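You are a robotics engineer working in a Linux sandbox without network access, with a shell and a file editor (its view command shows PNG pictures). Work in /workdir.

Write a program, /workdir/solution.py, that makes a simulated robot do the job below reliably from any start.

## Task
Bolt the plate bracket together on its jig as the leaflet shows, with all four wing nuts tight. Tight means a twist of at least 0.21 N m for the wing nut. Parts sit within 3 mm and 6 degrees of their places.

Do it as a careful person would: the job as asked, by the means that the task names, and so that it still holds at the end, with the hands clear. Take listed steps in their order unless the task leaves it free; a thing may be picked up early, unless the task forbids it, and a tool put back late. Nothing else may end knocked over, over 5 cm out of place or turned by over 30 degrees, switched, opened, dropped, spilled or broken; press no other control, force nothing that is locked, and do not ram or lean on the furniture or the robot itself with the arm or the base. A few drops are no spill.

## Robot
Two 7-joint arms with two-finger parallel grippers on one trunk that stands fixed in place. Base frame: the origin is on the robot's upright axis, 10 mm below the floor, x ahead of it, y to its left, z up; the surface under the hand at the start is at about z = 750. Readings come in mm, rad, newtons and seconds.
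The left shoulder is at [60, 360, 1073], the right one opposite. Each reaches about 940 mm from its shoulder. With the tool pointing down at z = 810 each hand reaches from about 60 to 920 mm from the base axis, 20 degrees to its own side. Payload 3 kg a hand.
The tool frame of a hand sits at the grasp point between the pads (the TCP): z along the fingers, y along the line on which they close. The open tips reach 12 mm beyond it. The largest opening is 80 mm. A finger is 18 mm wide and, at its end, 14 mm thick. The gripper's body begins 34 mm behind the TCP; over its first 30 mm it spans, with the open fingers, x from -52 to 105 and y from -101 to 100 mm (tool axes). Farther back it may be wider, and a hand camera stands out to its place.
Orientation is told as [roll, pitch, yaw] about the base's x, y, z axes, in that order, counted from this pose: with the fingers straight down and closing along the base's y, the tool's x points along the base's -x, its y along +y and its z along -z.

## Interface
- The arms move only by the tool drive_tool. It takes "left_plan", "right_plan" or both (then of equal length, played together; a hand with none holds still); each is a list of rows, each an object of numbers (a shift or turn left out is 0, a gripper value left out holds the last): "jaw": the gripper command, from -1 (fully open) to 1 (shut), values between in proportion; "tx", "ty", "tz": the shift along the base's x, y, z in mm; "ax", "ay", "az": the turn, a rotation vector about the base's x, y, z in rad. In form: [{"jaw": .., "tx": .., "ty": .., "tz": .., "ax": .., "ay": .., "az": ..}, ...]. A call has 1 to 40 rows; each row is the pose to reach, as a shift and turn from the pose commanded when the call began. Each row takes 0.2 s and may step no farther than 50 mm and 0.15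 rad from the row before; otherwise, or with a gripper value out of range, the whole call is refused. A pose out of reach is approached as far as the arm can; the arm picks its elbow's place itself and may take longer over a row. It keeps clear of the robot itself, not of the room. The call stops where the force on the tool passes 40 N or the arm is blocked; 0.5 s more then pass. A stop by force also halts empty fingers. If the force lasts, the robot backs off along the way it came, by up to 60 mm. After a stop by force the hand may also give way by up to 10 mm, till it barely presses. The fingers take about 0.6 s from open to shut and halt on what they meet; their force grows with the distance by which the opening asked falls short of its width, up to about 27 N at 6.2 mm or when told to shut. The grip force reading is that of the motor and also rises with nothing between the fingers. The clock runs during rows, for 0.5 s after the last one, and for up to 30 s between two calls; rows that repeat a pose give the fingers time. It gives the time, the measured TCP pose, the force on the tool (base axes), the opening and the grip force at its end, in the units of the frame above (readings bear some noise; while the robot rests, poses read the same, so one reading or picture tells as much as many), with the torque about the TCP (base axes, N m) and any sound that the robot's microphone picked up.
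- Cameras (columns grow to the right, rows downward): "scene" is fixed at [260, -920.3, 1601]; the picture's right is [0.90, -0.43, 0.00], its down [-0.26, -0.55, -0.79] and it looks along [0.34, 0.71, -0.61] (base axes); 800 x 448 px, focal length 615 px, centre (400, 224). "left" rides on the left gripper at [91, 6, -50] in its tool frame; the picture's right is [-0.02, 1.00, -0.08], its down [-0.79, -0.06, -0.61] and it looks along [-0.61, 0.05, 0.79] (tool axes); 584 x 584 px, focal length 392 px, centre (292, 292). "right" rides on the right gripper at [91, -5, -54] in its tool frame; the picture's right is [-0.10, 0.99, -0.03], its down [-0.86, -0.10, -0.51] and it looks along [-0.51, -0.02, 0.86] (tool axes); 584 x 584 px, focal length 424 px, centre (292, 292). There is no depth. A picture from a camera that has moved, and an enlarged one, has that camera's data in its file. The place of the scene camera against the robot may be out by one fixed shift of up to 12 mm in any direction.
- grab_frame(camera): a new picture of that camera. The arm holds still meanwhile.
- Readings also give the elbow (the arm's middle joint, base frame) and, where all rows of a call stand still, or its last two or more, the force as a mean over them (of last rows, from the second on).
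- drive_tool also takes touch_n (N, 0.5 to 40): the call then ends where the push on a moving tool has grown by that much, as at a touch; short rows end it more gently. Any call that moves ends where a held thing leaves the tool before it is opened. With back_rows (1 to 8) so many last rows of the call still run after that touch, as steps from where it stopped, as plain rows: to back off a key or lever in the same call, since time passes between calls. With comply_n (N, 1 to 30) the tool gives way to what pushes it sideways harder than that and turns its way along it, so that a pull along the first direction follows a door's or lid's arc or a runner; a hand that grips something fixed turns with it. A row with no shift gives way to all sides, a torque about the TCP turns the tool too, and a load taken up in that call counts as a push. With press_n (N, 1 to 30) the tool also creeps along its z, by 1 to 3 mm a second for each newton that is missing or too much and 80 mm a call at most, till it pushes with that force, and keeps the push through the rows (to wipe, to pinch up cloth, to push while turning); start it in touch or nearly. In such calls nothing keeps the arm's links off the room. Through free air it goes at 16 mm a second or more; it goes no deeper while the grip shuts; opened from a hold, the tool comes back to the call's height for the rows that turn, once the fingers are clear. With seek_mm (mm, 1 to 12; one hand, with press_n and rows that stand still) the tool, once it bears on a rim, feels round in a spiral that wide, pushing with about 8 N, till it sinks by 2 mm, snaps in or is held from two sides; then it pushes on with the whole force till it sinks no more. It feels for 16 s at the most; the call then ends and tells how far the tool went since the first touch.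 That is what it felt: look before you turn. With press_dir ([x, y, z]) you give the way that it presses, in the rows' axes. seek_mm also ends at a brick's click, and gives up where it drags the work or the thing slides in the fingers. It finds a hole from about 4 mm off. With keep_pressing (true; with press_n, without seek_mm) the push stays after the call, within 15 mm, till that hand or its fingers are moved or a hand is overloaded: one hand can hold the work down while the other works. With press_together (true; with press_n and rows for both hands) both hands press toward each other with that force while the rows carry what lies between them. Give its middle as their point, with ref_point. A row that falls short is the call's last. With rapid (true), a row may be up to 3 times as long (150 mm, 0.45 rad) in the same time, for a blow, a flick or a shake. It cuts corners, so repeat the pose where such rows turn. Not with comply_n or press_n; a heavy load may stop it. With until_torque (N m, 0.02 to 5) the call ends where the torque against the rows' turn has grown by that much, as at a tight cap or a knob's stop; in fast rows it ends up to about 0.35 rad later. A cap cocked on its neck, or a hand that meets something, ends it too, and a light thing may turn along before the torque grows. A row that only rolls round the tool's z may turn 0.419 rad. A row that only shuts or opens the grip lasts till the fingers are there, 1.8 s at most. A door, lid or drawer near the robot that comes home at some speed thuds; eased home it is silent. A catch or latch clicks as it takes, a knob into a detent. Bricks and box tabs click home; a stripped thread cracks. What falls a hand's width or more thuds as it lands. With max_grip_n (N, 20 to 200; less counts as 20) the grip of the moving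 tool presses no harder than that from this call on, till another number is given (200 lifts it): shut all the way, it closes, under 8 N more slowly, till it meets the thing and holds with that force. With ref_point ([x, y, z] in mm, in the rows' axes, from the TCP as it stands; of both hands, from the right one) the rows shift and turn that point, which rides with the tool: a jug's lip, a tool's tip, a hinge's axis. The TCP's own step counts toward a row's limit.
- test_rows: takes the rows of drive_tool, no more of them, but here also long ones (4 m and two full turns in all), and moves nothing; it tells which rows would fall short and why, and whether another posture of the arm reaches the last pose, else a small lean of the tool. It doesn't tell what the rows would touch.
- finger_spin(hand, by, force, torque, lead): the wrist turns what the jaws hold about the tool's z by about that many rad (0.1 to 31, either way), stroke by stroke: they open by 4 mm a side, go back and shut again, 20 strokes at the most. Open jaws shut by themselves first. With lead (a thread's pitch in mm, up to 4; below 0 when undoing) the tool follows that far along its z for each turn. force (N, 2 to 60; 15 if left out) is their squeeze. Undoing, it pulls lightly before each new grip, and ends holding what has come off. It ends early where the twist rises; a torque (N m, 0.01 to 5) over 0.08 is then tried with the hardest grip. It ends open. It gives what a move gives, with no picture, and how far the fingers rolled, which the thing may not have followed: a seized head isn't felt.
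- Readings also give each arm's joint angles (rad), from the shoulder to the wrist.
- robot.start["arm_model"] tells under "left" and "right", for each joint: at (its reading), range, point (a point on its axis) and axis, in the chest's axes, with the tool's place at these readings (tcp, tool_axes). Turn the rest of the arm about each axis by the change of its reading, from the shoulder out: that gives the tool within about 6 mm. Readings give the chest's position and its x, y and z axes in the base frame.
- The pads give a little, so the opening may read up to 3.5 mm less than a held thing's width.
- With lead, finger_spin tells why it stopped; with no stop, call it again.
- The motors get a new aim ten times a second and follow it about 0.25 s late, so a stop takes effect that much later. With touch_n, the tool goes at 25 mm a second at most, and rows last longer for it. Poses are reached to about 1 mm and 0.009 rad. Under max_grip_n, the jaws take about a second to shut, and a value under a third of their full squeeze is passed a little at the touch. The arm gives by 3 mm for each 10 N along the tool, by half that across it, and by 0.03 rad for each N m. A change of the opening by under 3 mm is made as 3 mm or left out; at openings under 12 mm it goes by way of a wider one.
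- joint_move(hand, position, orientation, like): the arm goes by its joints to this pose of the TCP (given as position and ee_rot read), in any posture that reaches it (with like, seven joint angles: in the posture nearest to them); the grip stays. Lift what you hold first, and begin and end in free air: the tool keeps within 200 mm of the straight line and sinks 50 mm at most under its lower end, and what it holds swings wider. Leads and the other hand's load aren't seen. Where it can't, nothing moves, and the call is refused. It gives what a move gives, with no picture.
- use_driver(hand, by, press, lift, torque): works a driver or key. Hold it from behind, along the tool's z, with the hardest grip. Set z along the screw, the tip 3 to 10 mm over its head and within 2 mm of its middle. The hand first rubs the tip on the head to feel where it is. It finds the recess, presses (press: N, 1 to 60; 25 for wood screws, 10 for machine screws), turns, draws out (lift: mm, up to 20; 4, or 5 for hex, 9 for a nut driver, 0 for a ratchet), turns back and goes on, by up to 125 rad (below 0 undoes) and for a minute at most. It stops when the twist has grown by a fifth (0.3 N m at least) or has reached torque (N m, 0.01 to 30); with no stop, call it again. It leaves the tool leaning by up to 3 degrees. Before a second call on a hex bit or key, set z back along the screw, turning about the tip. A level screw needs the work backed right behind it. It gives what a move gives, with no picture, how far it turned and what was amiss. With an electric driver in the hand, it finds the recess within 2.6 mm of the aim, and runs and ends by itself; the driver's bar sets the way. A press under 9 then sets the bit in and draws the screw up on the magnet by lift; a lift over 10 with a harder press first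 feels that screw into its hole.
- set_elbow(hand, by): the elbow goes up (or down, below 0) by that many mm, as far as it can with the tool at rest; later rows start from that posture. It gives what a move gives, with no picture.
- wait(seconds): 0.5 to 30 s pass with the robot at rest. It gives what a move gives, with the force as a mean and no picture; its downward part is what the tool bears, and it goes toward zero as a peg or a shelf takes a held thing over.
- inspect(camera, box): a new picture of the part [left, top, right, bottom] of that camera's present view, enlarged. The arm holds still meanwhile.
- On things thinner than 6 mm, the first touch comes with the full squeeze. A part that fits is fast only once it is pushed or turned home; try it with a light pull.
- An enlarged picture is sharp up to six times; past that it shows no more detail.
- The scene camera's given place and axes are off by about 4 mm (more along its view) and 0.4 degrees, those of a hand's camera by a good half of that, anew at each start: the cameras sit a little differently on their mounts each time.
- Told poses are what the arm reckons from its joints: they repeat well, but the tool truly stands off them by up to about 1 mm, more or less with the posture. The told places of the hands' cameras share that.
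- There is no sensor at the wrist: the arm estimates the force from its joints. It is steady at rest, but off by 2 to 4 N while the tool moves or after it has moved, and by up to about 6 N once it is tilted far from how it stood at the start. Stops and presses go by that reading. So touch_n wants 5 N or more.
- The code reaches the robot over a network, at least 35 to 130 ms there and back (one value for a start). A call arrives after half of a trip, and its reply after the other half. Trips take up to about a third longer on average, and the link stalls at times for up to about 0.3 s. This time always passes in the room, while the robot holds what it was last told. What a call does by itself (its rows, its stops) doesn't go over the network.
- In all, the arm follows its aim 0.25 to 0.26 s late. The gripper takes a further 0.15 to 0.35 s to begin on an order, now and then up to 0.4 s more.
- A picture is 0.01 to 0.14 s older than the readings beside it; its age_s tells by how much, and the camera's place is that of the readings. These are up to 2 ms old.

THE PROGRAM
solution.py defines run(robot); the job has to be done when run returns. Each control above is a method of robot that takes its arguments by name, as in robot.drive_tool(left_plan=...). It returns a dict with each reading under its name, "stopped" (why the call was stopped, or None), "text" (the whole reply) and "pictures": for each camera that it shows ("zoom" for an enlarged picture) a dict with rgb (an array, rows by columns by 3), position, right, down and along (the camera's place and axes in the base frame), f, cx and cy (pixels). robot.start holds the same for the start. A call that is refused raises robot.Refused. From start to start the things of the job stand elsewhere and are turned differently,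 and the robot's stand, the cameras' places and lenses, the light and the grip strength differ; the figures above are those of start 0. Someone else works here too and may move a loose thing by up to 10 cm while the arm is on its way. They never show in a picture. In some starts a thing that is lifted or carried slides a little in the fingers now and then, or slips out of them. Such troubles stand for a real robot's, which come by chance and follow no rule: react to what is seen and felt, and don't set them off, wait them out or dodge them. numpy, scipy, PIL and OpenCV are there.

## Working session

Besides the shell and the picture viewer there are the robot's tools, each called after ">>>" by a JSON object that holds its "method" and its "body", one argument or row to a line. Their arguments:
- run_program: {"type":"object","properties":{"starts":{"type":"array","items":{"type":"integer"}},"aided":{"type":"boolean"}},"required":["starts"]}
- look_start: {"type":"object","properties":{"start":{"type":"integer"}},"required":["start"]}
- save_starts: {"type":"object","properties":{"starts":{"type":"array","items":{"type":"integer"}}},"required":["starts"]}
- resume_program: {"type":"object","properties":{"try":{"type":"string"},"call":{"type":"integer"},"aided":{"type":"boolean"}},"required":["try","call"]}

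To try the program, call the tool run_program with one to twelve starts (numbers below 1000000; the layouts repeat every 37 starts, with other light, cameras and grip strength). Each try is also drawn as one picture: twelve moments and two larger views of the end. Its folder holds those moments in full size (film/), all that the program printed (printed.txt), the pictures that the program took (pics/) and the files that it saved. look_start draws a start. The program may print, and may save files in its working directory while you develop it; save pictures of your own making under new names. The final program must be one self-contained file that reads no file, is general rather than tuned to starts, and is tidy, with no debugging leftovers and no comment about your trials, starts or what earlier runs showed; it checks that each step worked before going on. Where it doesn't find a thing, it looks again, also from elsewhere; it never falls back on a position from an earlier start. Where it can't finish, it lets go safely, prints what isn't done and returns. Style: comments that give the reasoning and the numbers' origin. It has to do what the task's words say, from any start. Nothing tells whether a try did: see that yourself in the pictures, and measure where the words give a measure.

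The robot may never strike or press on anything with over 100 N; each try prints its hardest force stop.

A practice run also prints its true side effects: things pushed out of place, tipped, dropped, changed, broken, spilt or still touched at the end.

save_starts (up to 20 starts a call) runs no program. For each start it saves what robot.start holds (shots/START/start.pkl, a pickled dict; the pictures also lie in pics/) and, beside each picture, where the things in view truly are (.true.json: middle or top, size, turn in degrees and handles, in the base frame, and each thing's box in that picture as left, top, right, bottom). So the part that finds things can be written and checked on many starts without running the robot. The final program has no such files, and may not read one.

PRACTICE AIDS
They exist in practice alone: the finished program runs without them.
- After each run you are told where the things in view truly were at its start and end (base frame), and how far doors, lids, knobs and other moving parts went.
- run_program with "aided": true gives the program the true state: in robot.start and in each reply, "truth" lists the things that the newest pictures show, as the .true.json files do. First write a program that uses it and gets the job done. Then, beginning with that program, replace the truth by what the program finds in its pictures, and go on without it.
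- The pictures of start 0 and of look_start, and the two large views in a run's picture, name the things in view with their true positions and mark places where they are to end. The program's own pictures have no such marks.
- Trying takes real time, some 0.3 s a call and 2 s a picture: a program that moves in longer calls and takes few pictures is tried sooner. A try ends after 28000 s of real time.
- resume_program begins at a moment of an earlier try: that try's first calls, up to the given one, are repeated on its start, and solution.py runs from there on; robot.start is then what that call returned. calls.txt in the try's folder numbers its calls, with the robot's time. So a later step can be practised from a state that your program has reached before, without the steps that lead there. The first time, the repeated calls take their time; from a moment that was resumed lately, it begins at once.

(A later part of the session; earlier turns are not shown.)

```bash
                    @ shift((depth - eye[2]) * np.tan(angle * DEG) - eye[0], 0, -depth))
            cost = arm.strain(pose) + abs(lean) / 50
            if np.isfinite(cost) and self.aloft(arm, pose)[2, 3] < pose[2, 3] + 1:
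                found.append((cost, pose))
        return found

    def go_to_see(self, arm, points, depth, earlier=(), part=None, **limits):
        """Go where the camera has the points in free sight, from another side than in earlier views."""
        middle = np.mean(points, 0)
        things = [(shape, inverse(pose)) for shape, pose in self.bench.things(without=part)
                  if np.linalg.norm(apply(pose, shape.middle) - middle) < shape.radius + 50]
        things.append((BOARD, inverse(self.bench.board)))

        def drawback(option):
            cost, pose = option
            eye = apply(pose, arm.mount[:3, 3])
            sight = unit(eye - middle)
            hidden = np.any([shape.hides(apply(back, points), apply(back, eye)) for shape, back in things], 0)
            apart = min([np.arccos(min(1, sight @ unit(view.eye - middle))) for view in earlier], default=np.pi)
            return (cost + arm.effort(pose) / 4 + 6 * hidden.mean() + np.interp(sight[2], (0.5, 0.8), (2, 0))
                    + np.interp(apart / DEG, (0, 25, 40), (6, 1, 0)))

        options = self.viewpoints(arm, middle, depth, **limits) or self.viewpoints(arm, middle, 2 * depth, **limits)
        if not options:
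            raise Setback(f"the {arm.side} camera can't be brought to see a place")
        self.travel(arm, min(options, key=drawback)[1], None if arm.load else 70)

    def measure(self, arm, shape, guess, doubt, part=None):
        """A thing's pose from two close views, or None if it isn't within 8 mm of the guess."""
        views, good = [], []
        while len(good) < 2:
            if len(views) == len(good) + 2:
                return None
            points = apply(guess, (shape.corners[::4] + shape.middle) / 2) + 2 * UP
            self.go_to_see(arm, points, 95 + shape.radius, views, part)
            view = arm.look(apply(guess, shape.corners), 14)
            views.append(view)
            # One view leaves the distance open: the second is searched along that line of sight.
            shifts = (np.outer(np.arange(-25, 25, 0.5), unit(good[0].eye - points.mean(0))) if good else grid(8, 0.8))
            guesses = [about(apply(guess, shape.middle), turn(0, 0, share * doubt[5])) @ guess for share in (0, -1, 1)]
            pose, support = search([view], shape, guesses, shifts, np.multiply(doubt, (1, 1, 0.3, 1, 1, 1)))
            if part and not part.upright and support > 0.3:
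                pose, support = tumble([view], shape, pose, np.multiply(doubt, (1, 1, 0.3, 1, 1, 1)))
            if support > SEEN:
                guess = pose
                good.append(view)
        pose, support = fit(good, shape, guess, doubt)
        return pose if support > SEEN else None

    def locate(self, arm, part):
        """Measure where a loose part lies. If it is gone, it is struck off the list."""
        lean = 0.03 if part.upright else 0.2
        doubt = (3, 3, 3, lean, lean, 0.03 if part.kind in SHEETS else 0.2)
        pose = self.measure(arm, part.shape, part.pose, doubt, part)
        if pose is None:
            self.bench.loose.remove(part)
            raise Setback(f"no {part.kind.name} is where one was seen")
        self.bench.settle(part, pose)
        part.support = 1.0

    def calibrate(self, arm, shape, guess):
        """Correct the camera's mount by six views of a landmark; gives the middle of its top."""
        point = apply(guess, shape.middle)
        options = [pose for cost, pose in self.viewpoints(arm, point, 120, (-25, -10, 5, 20, 35)) if cost < 1.4]

        def difference(one, other):  # leans count most: only they show the error along the tool
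            return (np.linalg.norm(one[:3, 0] - other[:3, 0]) + 2.5 * np.linalg.norm(one[:3, 2] - other[:3, 2])
                    + np.linalg.norm(apply(inverse(one), point) - apply(inverse(other), point)) / 200)

        chosen = sorted(options, key=arm.effort)[:1]
        while 0 < len(chosen) < 6:
            chosen.append(max(options, key=lambda pose: min(difference(pose, other) for other in chosen)))
        views, sightings = [], []
        for pose in sorted(chosen, key=lambda pose: arm.attitude(pose)[1]):
            self.travel(arm, pose, 70)
            view = arm.look(point, 34)
            pose, support = search([view], shape, [guess], grid(20, 0.8), (5, 5, 2, 0.001, 0.001, 0.03))
            if support > SEEN:
                views.append(view)
                sightings.append(pose)
        if len(views) < 4:
            raise Setback(f"the {arm.side} camera didn't find its landmark")
        correction, point, misses = calibrate(views, shape, sightings)
        if np.median(np.abs(misses)) > 0.3:
            raise Setback(f"the {arm.side} camera's views of its landmark disagree")
        arm.correction = arm.correction @ correction
        return point

    def find_jig(self, arm):
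        """The board's rough pose, looked for all over the table and from several places."""
        doubt = (8, 8, 4, 0.002, 0.002, 0.1)
        for x, y in ((540, 150), (540, -50), (540, 350), (440, 150), (680, 150)):
            self.travel(arm, shift(x, y, self.bench.level + 320) @ DOWN, 80)
            view = arm.look((x + 200, y, self.bench.level), 1000)
            guesses = [shift(x + 180, y, z) @ turn(0, 0, yaw * DEG) for yaw in range(-16, 17, 2) for z in (742, 756)]
            pose, support = search([view], JIG, guesses, grid(260, 4), doubt, 3, 6)
            if support > 0.65:
                return pose
        raise Setback("the jig wasn't found")

    def find_bench(self):
        """Find the board and the leaflet, calibrate both cameras and measure the sockets."""
        left, right = self.arms
        board = self.find_jig(left)
        self.bench = Bench(board, board @ shift(110, 0, TABLE))  # the leaflet at its nearest: at the board's edge
        socket = shift(0, min(STATIONS, key=lambda y: np.linalg.norm(apply(board, (0, y, 0)) - left.shoulder)), 0)
        board[:3, 3] += self.calibrate(left, SOCKET, board @ socket) - apply(board @ socket, SOCKET_TOP * UP)
        for y in (0, 100, -60):
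            self.travel(left, board @ shift(-140, y, 330) @ turn(0, -8 * DEG, 0) @ DOWN, 80)
            view = left.look(apply(board, (150, 0, 0)), 1000)
            board, _ = fit([view], JIG, board, (2, 2, 0.05, 1e-5, 1e-5, 0.1), 3)
            guesses = [board @ shift(200, 0, TABLE) @ turn(0, 0, yaw * DEG) for yaw in np.arange(-30, 30, 1.5)]
            pose, support = search([view], LEAFLET, guesses, grid(150, 3), (8, 8, 1, 0.002, 0.002, 0.1), 3)
            self.bench = Bench(board, pose if support > SEEN else board @ shift(110, 0, TABLE))
            if support > SEEN:
                break
        self.measure_sockets(left)
        self.survey(SHEETS, apply(board, (0, 250, 0)))
        self.calibrate(right, WOOD_RING, board @ WOOD_RINGS[-1])
        self.measure_sockets(right)

    def measure_sockets(self, arm):
        """Each arm misjudges its pose by up to 1 mm, so each measures the sockets that it can reach."""
        for y in STATIONS:
            guess = self.bench.board @ shift(0, y, 0)
            distances = {other: np.linalg.norm((guess[:3, 3] - other.shoulder)[:2]) for other in self.arms}
            if arm.side == "left" or distances[arm] <= max(790, min(distances.values())):
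                arm.stations[y] = self.measure(arm, SOCKET, guess, (3, 3, 1, 1e-5, 1e-5, 0.003))
                if arm.stations[y] is None:
                    raise Setback("a socket wasn't found")

    def survey(self, kinds, near):
        """Look over the board and the table round it, tile by tile outward from a point,
        till no part of these kinds is missing. Each survey looks from another side."""
        self.rounds += 1
        bench, small = self.bench, kinds is SMALL_PARTS
        half = 75 if small else 150
        middles = ([(x, y, 0) for x in (-190, -45, 100) for y in np.arange(-504, 505, 144)] if small
                   else [(-70, y, 0) for y in (250, 0, -250)])
        middles.sort(key=lambda middle: np.linalg.norm(apply(bench.board, middle) - near) + 500 * (abs(middle[1]) > 400))
        examined = []
        for middle in middles:
            if not bench.missing(kinds):
                return
            tile = apply(bench.board, middle + grid(half, half))
            arm = min(self.arms, key=lambda arm: np.linalg.norm(tile[4] - arm.shoulder) - 150 * (arm in self.out))
            aside = tile[4] + (turn(0, 0, 2.4 * (self.rounds - 1)) @ (150, 0, 250, 0))[:3]
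            try:
                self.go_to_see(arm, tile + 30 * UP, 240 if small else 340, [Eye(aside)], angles=(24,))
            except Setback:
                continue
            view = arm.look(tile, 15 if small else 50)
            if small:
                self.examine(arm, view, examined)
            else:
                while bench.missing(kinds) and (part := bench.identify_sheet(view, tile[4])):
                    bench.loose.append(part)

    def examine(self, arm, view, examined):
        """Note the washers on the pegs, and enlarge each other place that may hold a part."""
        bench = self.bench
        for peg in PEGS if bench.missing([WASHER]) else ():
            guess = bench.board @ peg @ shift(0, 0, PEG_TOP)
            if view.shows(apply(guess, WASHER.shape.corners)).all():
                part = Part(WASHER, *search([view], WASHER.shape, [guess], grid(4, 1), (3, 3, 0.5, 0.01, 0.01, 0.01)))
                if part.support > SEEN:
                    bench.add(part)
        for place in bench.clues(view):
            pixel = view.project(place)
            taken = [view.project(part.middle) for part in bench.loose] + [view.project(old) for old in examined]
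            if all(np.linalg.norm(pixel - other) * view.pixel_size(place) > 10 for other in taken):
                examined.append(place)
                kinds = [kind for kind in SMALL_PARTS if sum(part.kind is kind for part in bench.fitted) < kind.count]
                if part := bench.identify(arm.look(place, 38), place, kinds):
                    bench.add(part)
Eye = collections.namedtuple("Eye", "eye")


E
cat > src/i_job.py <<'E'
# ---------------------------------------------------------------------------
# Handling the parts.
# ---------------------------------------------------------------------------

TOUCH = 8.0  # N; the force estimate drifts by up to 4 N in a move


class Fitter(Lookout):
    def lower(self, arm, pose, guarded=14.0):
        """Go down to a pose, feeling for a touch on the last part. Gives by how much it fell short."""
        above = shift(0, 0, guarded) @ pose
        if arm.aim[2, 3] > above[2, 3] + 1 and (stopped := arm.drive([above], stride=25)):
            raise Setback(f"the {arm.side} arm was stopped on its way down: {stopped}")
        arm.drive([pose], stride=5, touch_n=TOUCH)
        return arm.pose[2, 3] - pose[2, 3]

    def rise(self, arm):
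        """Straight up, slowly while the fingers are beside other things."""
        top = self.aloft(arm, arm.aim)
        steps = [shift(0, 0, lift) @ arm.aim for lift in (3, 9, 20) if arm.aim[2, 3] + lift < top[2, 3]]
        if stopped := arm.drive(steps + [top], stride=25, rest=1):
            raise Setback(f"the {arm.side} arm was stopped on its way up: {stopped}")

    def pick(self, part, grip):
        arm, name = grip.arm, part.kind.name
        self.travel(arm, grip.tool, grip.opening)
        # Someone may have moved the part while the arm was on its way.
        view = arm.look(apply(part.pose, part.shape.corners), 10)
        pose, support = fit([view], part.shape, part.pose, (1, 1, 1, 0.02, 0.02, 0.02))
        if support < 0.4 or np.linalg.norm(apply(pose, part.shape.middle) - part.middle) > 2:
            part.failed_grips.append(grip.tool)
            raise Setback(f"the {name} isn't as it was seen")
        if self.lower(arm, grip.tool) > 2.5:
            part.failed_grips.append(grip.tool)
            raise Setback(f"the fingers met something on their way to the {name}")
        arm.drive([arm.aim], 0, rest=2)
        hold = inverse(arm.pose) @ part.pose
        if not -4 < arm.width - grip.width < 1.5:  # the pads give by up to 3.5 mm
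            part.failed_grips.append(grip.tool)
            arm.set_opening(grip.opening)
            raise Setback(f"the fingers didn't take the {name} as planned")
        hold[1, 3] -= apply(hold, part.shape.middle)[1]  # the fingers have centred it
        arm.load, arm.hold = part, hold
        self.rise(arm)

    def check_hold(self, arm, grip, also=()):
        """See how the part sits in the fingers, where it may have slid. Gives the picture."""
        part = arm.load
        if arm.width < grip.width - 4.5:
            raise Setback(f"the {part.kind.name} has slipped")
        guess = arm.pose @ arm.hold
        view = arm.look(np.vstack([apply(guess, part.shape.corners), *also]), 7)
        # In the tool's frame: the pads leave a part free to slide along them and to swing between them.
        inner = view.seen_from(arm.pose)
        hold, support = fit([inner], part.shape, arm.hold, (0.4, 0.4, 0.6, 0.02, 0.05, 0.1))
        if support < 0.7:
            guesses = [about((0, 0, 6), turn(0, angle, 0)) @ arm.hold for angle in np.linspace(-0.4, 0.4, 17)]
            other = search([inner], part.shape, guesses, grid(7, 0.7, (0, 2)), (2, 0.4, 2, 0.05, 0.1, 0.2), 0.7, 8)
            if other[1] > support + 0.05:
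                hold, support = other
        if support < 0.45:
            raise Setback(f"the {part.kind.name} isn't seen in the fingers")
        arm.hold = hold
        return view

    def let_go(self, arm, grip):
        part = arm.load
        part.pose = arm.pose @ arm.hold
        arm.set_opening(max(16, grip.width + 2 * PLAY))
        arm.load = None
        self.rise(arm)

    def set_down(self, planner, grip, use):
        arm, part = grip.arm, planner.part
        for step in range(2):  # plan again once it is known how the part sits in the fingers
            tool = planner.release(grip, arm.hold, use)[1]
            if tool is None:
                raise Setback(f"there is no room to set the {part.kind.name} down")
            if step == 0 or np.abs(arm.error(self.aloft(arm, tool)) / AIM_STEP).max() > 5:
                self.travel(arm, tool)
            if step == 0:
                self.check_hold(arm, grip)
        self.lower(arm, tool)
        self.let_go(arm, grip)
        self.find_again(arm, part)
        part.staged, part.failed_grips = True, []

    def find_again(self, arm, part):
        """See how a part has come to rest that was just let go."""
        if part.kind not in SHEETS:
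            self.bench.loose.remove(part)
            seen = self.bench.identify(arm.look(part.middle, 38), part.middle, [part.kind])
            if not seen:
                raise Setback(f"the {part.kind.name} isn't where it was let go")
            self.bench.settle(part, seen.pose)
            self.bench.loose.append(part)

    def seat_for(self, arm, seat):
        """A seat's pose as this arm reckons it: on a socket, or on the line through all four."""
        y, z = seat[1:3, 3]
        if y in STATIONS:
            return arm.stations[y] @ shift(0, 0, z)
        slope, middle = np.polyfit(list(arm.stations), [pose[:3, 3] for pose in arm.stations.values()], 1)
        return shift(middle + z * UP) @ turn(0, 0, heading(slope) - np.pi / 2)

    def line_up(self, planner, grip):
        """Bring the part just over the socket or the bolts. Gives the tool's pose for
        letting go, and how far above that the part enters."""
        arm, kind = grip.arm, planner.part.kind
        tool = planner.release(grip, arm.hold, FIT)[1]
        if tool is None:
            raise Setback(f"the {kind.name} can't be fitted as it is held")
        seat = self.seat_for(arm, planner.seat)
        planned = inverse(self.bench.board @ planner.seat) @ tool @ arm.hold
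        entry = (SOCKET_TOP if kind is BOLT else SOCKET_FLOOR + BOLT_LENGTH) - planner.seat[2, 3] - planned[2, 3]
        self.travel(arm, tool)
        if kind is BOLT and (stopped := arm.drive([shift(0, 0, entry + 14) @ tool], stride=25, rest=2)):
            raise Setback(f"the {arm.side} arm was stopped over the socket: {stopped}")
        if kind in SHEETS:
            self.check_hold(arm, grip)
        else:
            # In one picture of both, the camera's errors cancel.
            shape, foot = (SOCKET, 0) if kind is BOLT else (BOLT_TIP, SOCKET_FLOOR)
            guess = seat @ shift(0, 0, foot - planner.seat[2, 3])
            view = self.check_hold(arm, grip, [apply(guess, shape.corners)])
            view.screens.append((kind.shape, arm.pose @ arm.hold))
            pose, support = search([view], shape, [guess], grid(2, 0.4), (0.7, 0.7, 0.3, 1e-3, 1e-3, 1e-3), 0.5)
            if support > 0.45:
                seat = shift(pose[:3, 3] - guess[:3, 3]) @ seat
        tool = within_reach(arm, seat @ planned @ inverse(arm.hold))[1]
        tool[:3, 3] += (seat @ planned)[:3, 3] - (tool @ arm.hold)[:3, 3]
        if not np.isfinite(arm.strain(tool) + crowding(planner.relief, tool, tool[None, :3, 3])):
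            raise Setback(f"the {kind.name} can't be fitted as it is held")
        if stopped := arm.settle_at(shift(0, 0, entry + 2.5) @ tool):
            raise Setback(f"the {arm.side} arm was stopped over the jig: {stopped}")
        return tool, entry

    def fit(self, planner, grip):
        arm, part = grip.arm, planner.part
        tool, entry = self.line_up(planner, grip)
        if part.kind is NUT:
            self.screw(arm, grip, tool, entry)
        else:
            # A bolt's head on the socket's rim yields only a few newtons before it is at depth: aim lower.
            deeper = 1.5 if part.kind is BOLT else 0
            short = self.lower(arm, shift(0, 0, -deeper) @ tool, entry + 10) - deeper
            if short > 1.5:
                arm.drive([arm.aim], rest=2, press_n=6, seek_mm=2.5)
                arm.aim = arm.pose
                if arm.pose[2, 3] - tool[2, 3] > 1.5 and self.lower(arm, placed(tool, np.r_[arm.pose[:2, 3], tool[2, 3]]), entry + 10) > 2:
                    raise Setback(f"the {part.kind.name} didn't go down onto its seat")
            self.let_go(arm, grip)
        self.confirm(arm, part, self.seat_for(arm, planner.seat))

    def confirm(self, arm, part, seat):
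        """See that the part lies on its seat, and count it as fitted."""
        seat = seat @ turn(0, 0, heading((inverse(seat) @ part.pose)[:3, 0]))
        view = arm.look(apply(seat, part.shape.corners), 10)
        view.screens += [(other.shape, other.pose) for other in self.bench.fitted if other.kind is BOLT]
        pose, support = fit([view], part.shape, seat, (0.5, 0.5, 3, 0.05, 0.05, 0.05), 3)
        if support < 0.45 or np.linalg.norm((pose - seat)[:3, 3]) > 2 or tilt(pose) > 4 * DEG:
            raise Setback(f"the {part.kind.name} isn't seen on its seat")
        part.pose = seat
        self.bench.loose.remove(part)
        self.bench.fitted.append(part)

    def screw(self, arm, grip, tool, entry):
        raise SystemExit

    def choose(self, kind, seat):
        """The part to move next, and the arm for it: the easiest of its kind, or else one in its way."""
        bench = self.bench
        parts = [part for part in bench.loose if part.kind is kind]
        if kind in SHEETS:
            parts.sort(key=lambda part: np.linalg.norm(part.middle - bench.board[:3, 3]))
        moves = []
        for part in sorted(parts, key=lambda part: not part.staged):
            moves.append(Planner(bench, self.arms, part, seat).move(self.arms))
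            if moves[-1].grip and (part.staged or kind in SHEETS):
                return moves[-1]
        move = min(moves, key=lambda move: move.cost + 3 * (move.part.support < 0.65), default=None)
        if move is None or move.grip is None:
            raise Setback(f"no {kind.name} can be taken")
        return move

    def recover(self, move):
        """After a setback: empty the hand and find the parts that have gone astray."""
        for arm in self.arms:
            if arm.load and arm.width < 1:
                self.bench.loose.remove(arm.load)
                arm.load.pose, arm.load = arm.pose @ arm.hold, None
            if arm in self.out:
                self.rise(arm)
            if arm.load:
                self.travel(arm, move.grip.tool)
                self.lower(arm, shift(0, 0, 1) @ move.grip.tool, 40)
                self.let_go(arm, move.grip)

    def install(self, kind, seat):
        """Get one part onto its seat, by way of as many set-downs as it takes."""
        near = apply(self.bench.board, (-60, -400, 0))
        setbacks = 0
        while setbacks < 10:
            move = None
            try:
                for kinds in (SHEETS, SMALL_PARTS):
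                    if self.bench.missing(kinds):
                        self.survey(kinds, near)
                move = self.choose(kind, seat)
                self.locate(move.grip.arm, move.part)
                planner = Planner(self.bench, self.arms, move.part, seat)
                move = planner.move([move.grip.arm])
                if move.grip is None:
                    raise Setback(f"the {kind.name} can't be taken as it lies")
                self.pick(move.part, move.grip)
                if move.use == FIT:
                    return self.fit(planner, move.grip)
                self.set_down(planner, move.grip, move.use)
                setbacks += 0.5
            except Setback as setback:
                print(f"Trying again: {setback}.")
                setbacks += 1
                self.recover(move)
                near = move.part.middle if move else near
        raise Setback(f"no {kind.name} could be fitted")


def steps():
    """The leaflet's steps: each part's kind and its seat in the board's frame."""
    for y in STATIONS:
        yield BOLT, shift(0, y, SOCKET_FLOOR)
    z = SOCKET_TOP
    for kind in (PLATE, LINER, SPACER, PLATE, WASHER, NUT):
        for y in (0,) if kind in SHEETS else STATIONS:
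            yield kind, shift(0, y, z)
        z += kind.height


def run(robot):
    fitter = Fitter(robot)
    fitter.find_bench()
    for kind, seat in steps():
        fitter.install(kind, seat)
E
python3 - <<'E'
s=open('/workdir/src/d_view.py').read()
s=s.replace('''    def project(self, points):''','''    def seen_from(self, frame):
        """The same picture, with its poses counted from another frame."""
        view = copy.copy(self)
        view.pose = inverse(frame) @ self.pose
        view.screens = [(shape, inverse(frame) @ pose) for shape, pose in self.screens]
        return view

    def project(self, points):''')
open('/workdir/src/d_view.py','w').write(s)
s=open('/workdir/src/a_base.py').read()
open('/workdir/src/a_base.py','w').write(s.replace("import functools","import copy\nimport functools"))
s=open('/workdir/src/g_plan.py').read()
s=s.replace('''            return np.inf, None  # that would tip the camera into the board
''','''            return np.inf, None  # that would tip the camera into the board
        if use == FIT and self.seat[1, 3] not in grip.arm.stations and len(grip.arm.stations) < len(STATIONS):
            return np.inf, None
''')
open('/workdir/src/g_plan.py','w').write(s)
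E
cat > zdebug.py <<'E'


# ---- development aids (not part of the final program) ----
import pickle, time, traceback, builtins, base64, zlib
np.set_printoptions(suppress=True, linewidth=220, precision=2)
class D: job=None; depth=0; n=0; calls=0; t0=time.time(); sim=0; log=None; last=None; views=[]; stop=None; state=None
def log(*a):
    if D.log is None: D.log=open('log.txt','w')
    builtins.print('%4d %6.1f'%(D.calls,D.sim),'  '*D.depth,*a,file=D.log,flush=True)
def print(*a):
    log('!!',*a);builtins.print('[%d]'%D.calls,*a)
def bd(p):
    q=inverse(D.job.bench.board)@p
    return '%s t%.1f y%.1f'%(q[:3,3],tilt(q)/DEG,heading(q[:,0])/DEG)
def tl(arm,p):
    l,r=arm.attitude(p);return '%s %s lean%.0f roll%.0f'%(arm.side[0].upper(),apply(inverse(D.job.bench.board),p[:3,3]),np.linalg.norm(l)/DEG,r/DEG)
def dbg(v,items,name=''):
    im=v.rgb.copy()
    for sh,pose in items:
        P,s,o=v.edge_offsets(sh,pose,0.3)
        for p,k in zip(v.project(P),o):
            cv2.circle(im,(int((p[0]-.5)*16),int((p[1]-.5)*16)),28,(0,255,0) if abs(k)<max(.22,.9*v.pixel_size(pose[:3,3])) else (255,0,0),-1,cv2.LINE_AA,4)
    cv2.putText(im,f'{v.call} {name}',(5,28),0,1,(255,0,255),2);cv2.imwrite(f'd{v.call:04d}.jpg',im[...,::-1])
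class Spy:
    def __init__(s,r): s.r=r;s.start=r.start;s.Refused=r.Refused
    def __getattr__(s,n):
        def f(**k):
            D.calls+=1;r=getattr(s.r,n)(**k);D.sim=r.get('time_s',D.sim)
            opts={a:b for a,b in k.items() if not a.endswith('_plan')}
            if n!='inspect' and (opts or r['stopped']):
                side=k.get('hand') or ('left' if 'left_plan' in k else 'right')
                log('.',n,opts,'F',r.get(side+'_wrist_force'),'T',r.get(side+'_torque'),'w',r.get(side+'_width'),'at',apply(inverse(D.job.bench.board),r.get(side+'_position',[0,0,0])),[l for l in r['text'].split('\n') if not l.startswith(('left_','right_','chest','time_s'))])
            return r
        return f
def spy(cls,name,after=None,before=None):
    f=getattr(cls,name)
    def g(*a,**k):
        if before: log(name,before(*a,**k))
        D.depth+=1;t=time.process_time()
        try: r=f(*a,**k)
        finally: D.depth-=1
        if after:
            s=after(r,*a,**k)
            if s is not None: log(name,'->',s,'(%.1fs)'%(time.process_time()-t))
        return r
    setattr(cls,name,g)
_fit=fit
def fit(views,shape,guess,doubt,reach=2.0):
    r=_fit(views,shape,guess,doubt,reach)
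    for v in views:
        if hasattr(v,'fits') and (len(views)>1 or r[1]>v.fits.get(id(shape),(0,0,-1))[2]): v.fits[id(shape)]=(shape,v.base@inverse(v.pose)@r[0],r[1])
    return r
def flush(keep=0):
    while len(D.views)>keep:
        v=D.views.pop(0);F=sorted(v.fits.values(),key=lambda e:-e[2]);v.screens=v.screens[:2]
        dbg(v,[e[:2] for k,e in enumerate(F) if k==0 or e[2]>.5],' '.join('%.2f'%e[2] for e in F))
        POSES[v.call]=(v.focal,v.centre,v.pose,[p for s,p in v.screens],[e[1] for e in F])
POSES={}
def _look(v,*a):
    v.call=D.calls;v.fits={};v.base=v.pose;D.views.append(v);flush(5)
def sup(): return [round(e[2],2) for e in D.views[-1].fits.values()]
def mv(m): return 'none' if m.grip is None else '%s %s at %s cost %.2f grip %.2f %s'%(m.use,m.part.kind.name,bd(m.part.pose),m.cost,m.grip.cost,tl(m.grip.arm,m.grip.tool))
def _hold(s,arm,*a): D.hold=arm.hold;return 'w %.1f'%arm.width
spy(Arm,'look',_look)
spy(Arm,'settle_at',lambda r,a,p:'%s %s'%(a.error(p)[:3],a.error(p)[3:]/DEG))
spy(Bench,'identify',lambda r,b,v,p,k:'%s %s %s'%(apply(inverse(b.board),p),r and r.kind.name+' '+bd(r.pose),sup()))
spy(Bench,'identify_sheet',lambda r,*a:r and '%s %s %.2f'%(r.kind.name,bd(r.pose),r.support))
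spy(Planner,'move',lambda r,*a:mv(r))
spy(Lookout,'measure',lambda r,s,arm,*a,**k:'%s %s %s'%(arm.side,None if r is None else bd(r),sup()))
spy(Lookout,'calibrate',lambda r,s,arm,*a:'%s %s %s'%(r,arm.correction[:3,3],rotvec(arm.correction)*1000))
spy(Lookout,'survey',lambda r,s,*a:[k.name for k in s.bench.missing(SHEETS+SMALL_PARTS)],lambda *a:'')
spy(Fitter,'pick',lambda r,s,p,g:'w %.1f hold %s'%(g.arm.width,g.arm.hold[:3,3]),lambda s,p,g:'')
spy(Fitter,'check_hold',lambda r,s,arm,*a:'%s %s %s'%(apply(arm.hold,arm.load.shape.middle)-apply(D.hold,arm.load.shape.middle),rotvec(arm.hold@inverse(D.hold))/DEG,sup()),_hold)
spy(Fitter,'lower',lambda r,s,arm,p,*a:'%.2f %s'%(r,tl(arm,p)))
spy(Fitter,'line_up',lambda r,s,pl,g:'part at '+bd(g.arm.pose@g.arm.hold))
spy(Fitter,'confirm',lambda r,s,arm,part,seat:'%s %s'%([bd(e[1]) for e in D.views[-1].fits.values()],sup()))
KINDS={k.name:k for k in SHEETS+SMALL_PARTS}
def snapshot(j):
    b=j.bench;P=lambda L:[(p.kind.name,p.pose,p.support,p.staged) for p in L]
    return dict(board=b.board,leaflet=b.fixtures[1][1],loose=P(b.loose),fitted=P(b.fitted),arms=[(a.correction,a.stations,a.aim,a.mount,a in j.out) for a in j.arms])
def restore(j,s):
    j.bench=Bench(s['board'],s['leaflet'])
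    for key in ('loose','fitted'):
        for n,pose,su,st in s[key]:
            p=Part(KINDS[n],pose,su);p.staged=st;getattr(j.bench,key).append(p)
    j.out=set()
    for a,e in zip(j.arms,s['arms']):
        a.correction,a.stations,a.aim,a.mount,o=e
        if o: j.out.add(a)
STATES={}
def _choose(j,kind,seat,*a):
    STATES[D.calls]=snapshot(j)
    if D.stop and D.stop(j,kind,seat): raise SystemExit
    return '%s %s'%(kind.name,seat[1:3,3])
spy(Fitter,'choose',None,_choose)
spy(Fitter,'__init__',lambda r,j,*a:setattr(D,'job',j))
_run=run;_steps=steps
def run(robot):
    global steps
    if D.state:
        s=pickle.loads(zlib.decompress(base64.b64decode(D.state)));D.calls=s['call']
        Fitter.find_bench=lambda j:restore(j,s)
        steps=lambda:list(_steps())[len(s['fitted']):]
    try: _run(Spy(robot))
    except SystemExit: pass
    except Exception: print(traceback.format_exc()[-700:])
    flush();pickle.dump((STATES,POSES),open('states.pkl','wb'))
    print('fitted',len(D.job.bench.fitted),'real %.0f'%(time.time()-D.t0))
E
cat > build.sh <<'E'
#!/bin/bash
# build.sh [final | TRY CALL] ; extra.py is appended to development builds
cd /workdir
if [ "$1" = final ]; then cat src/[a-y]_*.py > solution.py; else
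cat src/[a-y]_*.py zdebug.py extra.py > solution.py
if [ -n "$1" ]; then python3 - $1 $2 >> solution.py <<'P'
import sys,pickle,zlib,base64
s=pickle.load(open(f'/workdir/runs/{sys.argv[1]}/states.pkl','rb'))[0][int(sys.argv[2])];s['call']=int(sys.argv[2])
print('D.state=%r'%base64.b64encode(zlib.compress(pickle.dumps(s))))
P
fi; fi
python3 -c "import solution" && wc -l solution.py
E
chmod +x build.sh; echo "D.stop=lambda j,k,s: D.sim>1100" > extra.py; ./build.sh; python3 -m pyflakes solution.py | head
```

```text
1576 solution.py
python3.13: No module named pyflakes
```

>>> {"method": "run_program", "body": {
  "starts": [19,3]
}}

```text
start 19: the program ran to its end; ended at 1002 s after 623 calls; force stops 0; side effects: pb nut3 is still touched; picture: runs/011_start19/film.png
truly, at the start (base frame, mm): slim bracket plate middle [507.0, 191.0, 772.0], turned 90.0 degrees; grey felt liner middle [603.0, 386.0, 773.0], turned 174.0 degrees; slim bracket plate middle [605.0, 498.0, 772.0], turned -165.0 degrees; long bolt middle [432.0, 56.0, 776.0], turned -131.0 degrees; white spacer middle [683.0, -124.0, 764.0], turned 27.0 degrees; wide washer middle [558.0, 18.0, 767.0], turned -105.0 degrees; long bolt middle [592.0, -128.0, 776.0], turned -161.0 degrees; white spacer middle [654.0, -155.0, 764.0], turned -158.0 degrees; wide washer middle [558.0, -40.0, 767.0], turned 101.0 degrees; long bolt middle [598.0, 47.0, 776.0], turned 32.0 degrees; white spacer middle [615.0, -38.0, 764.0], turned -145.0 degrees; wide washer middle [556.0, -98.0, 767.0], turned 92.0 degrees; long bolt middle [699.0, 46.0, 776.0], turned 18.0 degrees; white spacer middle [603.0, -162.0, 764.0], turned 101.0 degrees; wide washer middle [556.0, -156.0, 767.0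], turned 87.0 degrees; wing nut middle [477.0, 336.0, 763.0], turned -130.0 degrees
truly, at the end (base frame, mm): slim bracket plate middle [645.0, 187.0, 780.0], turned 89.0 degrees; grey felt liner middle [644.0, 187.0, 784.0], turned 89.0 degrees; slim bracket plate middle [645.0, 188.0, 804.0], turned 89.0 degrees; long bolt middle [645.0, 217.0, 794.0], turned -151.0 degrees; wide washer middle [646.0, 278.0, 806.0], turned -77.0 degrees; long bolt middle [644.0, 97.0, 794.0], turned 30.0 degrees; white spacer middle [644.0, 97.0, 794.0], turned -136.0 degrees; wide washer middle [643.0, 97.0, 806.0], turned 104.0 degrees; long bolt middle [646.0, 277.0, 794.0], turned -31.0 degrees; wing nut middle [478.0, 338.0, 763.0], turned -130.0 degrees; wing nut middle [429.0, -11.0, 763.0], turned -53.0 degrees; wing nut middle [457.0, -152.0, 765.0], turned 82.0 degrees; wing nut middle [644.0, 98.0, 824.0], turned 0.0 degrees; bracket jig middle [645.0, 187.0, 767.0], turned -91.0 degrees; bracket kit board middle [585.0, 188.0, 759.0], turned -91.0 degrees; label middle [583.0, -527.0, 823.0], turned -91.0 degrees
[316] Trying again: no spacer is where one was seen.
[322] Trying again: no spacer is where one was seen.
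[453] Trying again: the wing nut isn't where it was let go.
[587] Trying again: the wing nut isn't where it was let go.
[623] fitted 15 real 1015

start 3: the program ran to its end; ended at 365 s after 231 calls; force stops 0; side effects: none; picture: runs/011_start3/film.png
truly, at the start (base frame, mm): slim bracket plate middle [576.0, 227.0, 768.0], turned 86.0 degrees; grey felt liner middle [680.0, 421.0, 769.0], turned 163.0 degrees; slim bracket plate middle [694.0, 535.0, 768.0], turned 180.0 degrees; long bolt middle [682.0, 21.0, 772.0], turned -166.0 degrees; white spacer middle [620.0, -153.0, 760.0], turned 156.0 degrees; wide washer middle [614.0, 54.0, 763.0], turned -105.0 degrees; long bolt middle [460.0, -48.0, 763.0], turned -123.0 degrees; white spacer middle [780.0, 119.0, 760.0], turned 177.0 degrees; wide washer middle [611.0, -4.0, 763.0], turned 90.0 degrees; long bolt middle [671.0, 60.0, 772.0], turned -172.0 degrees; white spacer middle [629.0, 243.0, 760.0], turned -98.0 degrees; wide washer middle [606.0, -61.0, 763.0], turned -96.0 degrees; long bolt middle [811.0, 157.0, 772.0], turned -69.0 degrees; white spacer middle [546.0, 4.0, 760.0], turned -55.0 degrees; wide washer middle [603.0, -119.0, 763.0], turned -101.0 degrees; wing nut middle [709.0, 2.0, 759.0], turned 109.0 degrees
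truly, at the end (base frame, mm): slim bracket plate middle [576.0, 227.0, 768.0], turned 86.0 degrees; grey felt liner middle [680.0, 421.0, 769.0], turned 163.0 degrees; slim bracket plate middle [694.0, 535.0, 768.0], turned 180.0 degrees; long bolt middle [709.0, 188.0, 790.0], turned 147.0 degrees; white spacer middle [620.0, -153.0, 760.0], turned 156.0 degrees; wide washer middle [614.0, 55.0, 763.0], turned -105.0 degrees; long bolt middle [451.0, -83.0, 748.0], turned -166.0 degrees; white spacer middle [780.0, 119.0, 760.0], turned 177.0 degrees; wide washer middle [611.0, -4.0, 763.0], turned 90.0 degrees; long bolt middle [705.0, 129.0, 790.0], turned 148.0 degrees; white spacer middle [630.0, 243.0, 760.0], turned -98.0 degrees; wide washer middle [606.0, -61.0, 763.0], turned -96.0 degrees; long bolt middle [712.0, 248.0, 790.0], turned -93.0 degrees; white spacer middle [546.0, 4.0, 760.0], turned -55.0 degrees; wide washer middle [603.0, -119.0, 763.0], turned -101.0 degrees; wing nut middle [709.0, 0.0, 759.0], turned 109.0 degrees
[185] Trying again: the bolt didn't go down onto its seat.
[195] Trying again: no bolt is where one was seen.
[221] Trying again: no bolt can be taken.
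[222] Trying again: no bolt can be taken.
[223] Trying again: no bolt can be taken.
[224] Trying again: no bolt can be taken.
[225] Trying again: no bolt can be taken.
[226] Trying again: no bolt can be taken.
[227] Trying again: no bolt can be taken.
[228] Trying again: no bolt can be taken.
[229] Trying again: no bolt can be taken.
[230] Trying again: no bolt can be taken.
[231] Traceback (most recent call last):
  File "solution.py", line 1571, in run
    try: _run(Spy(robot))
         ~~~~^^^^^^^^^^^^
  File "solution.py", line 1467, in run
    fitter.install(kind, seat)
    ~~~~~~~~~~~~~~^^^^^^^^^^^^
  File "solution.py", line 1449, in install
    raise Setback(f"no {kind.name} could be fitted")
<run_path>.Setback: no bolt could be fitted

[231] fitted 3 real 416
```

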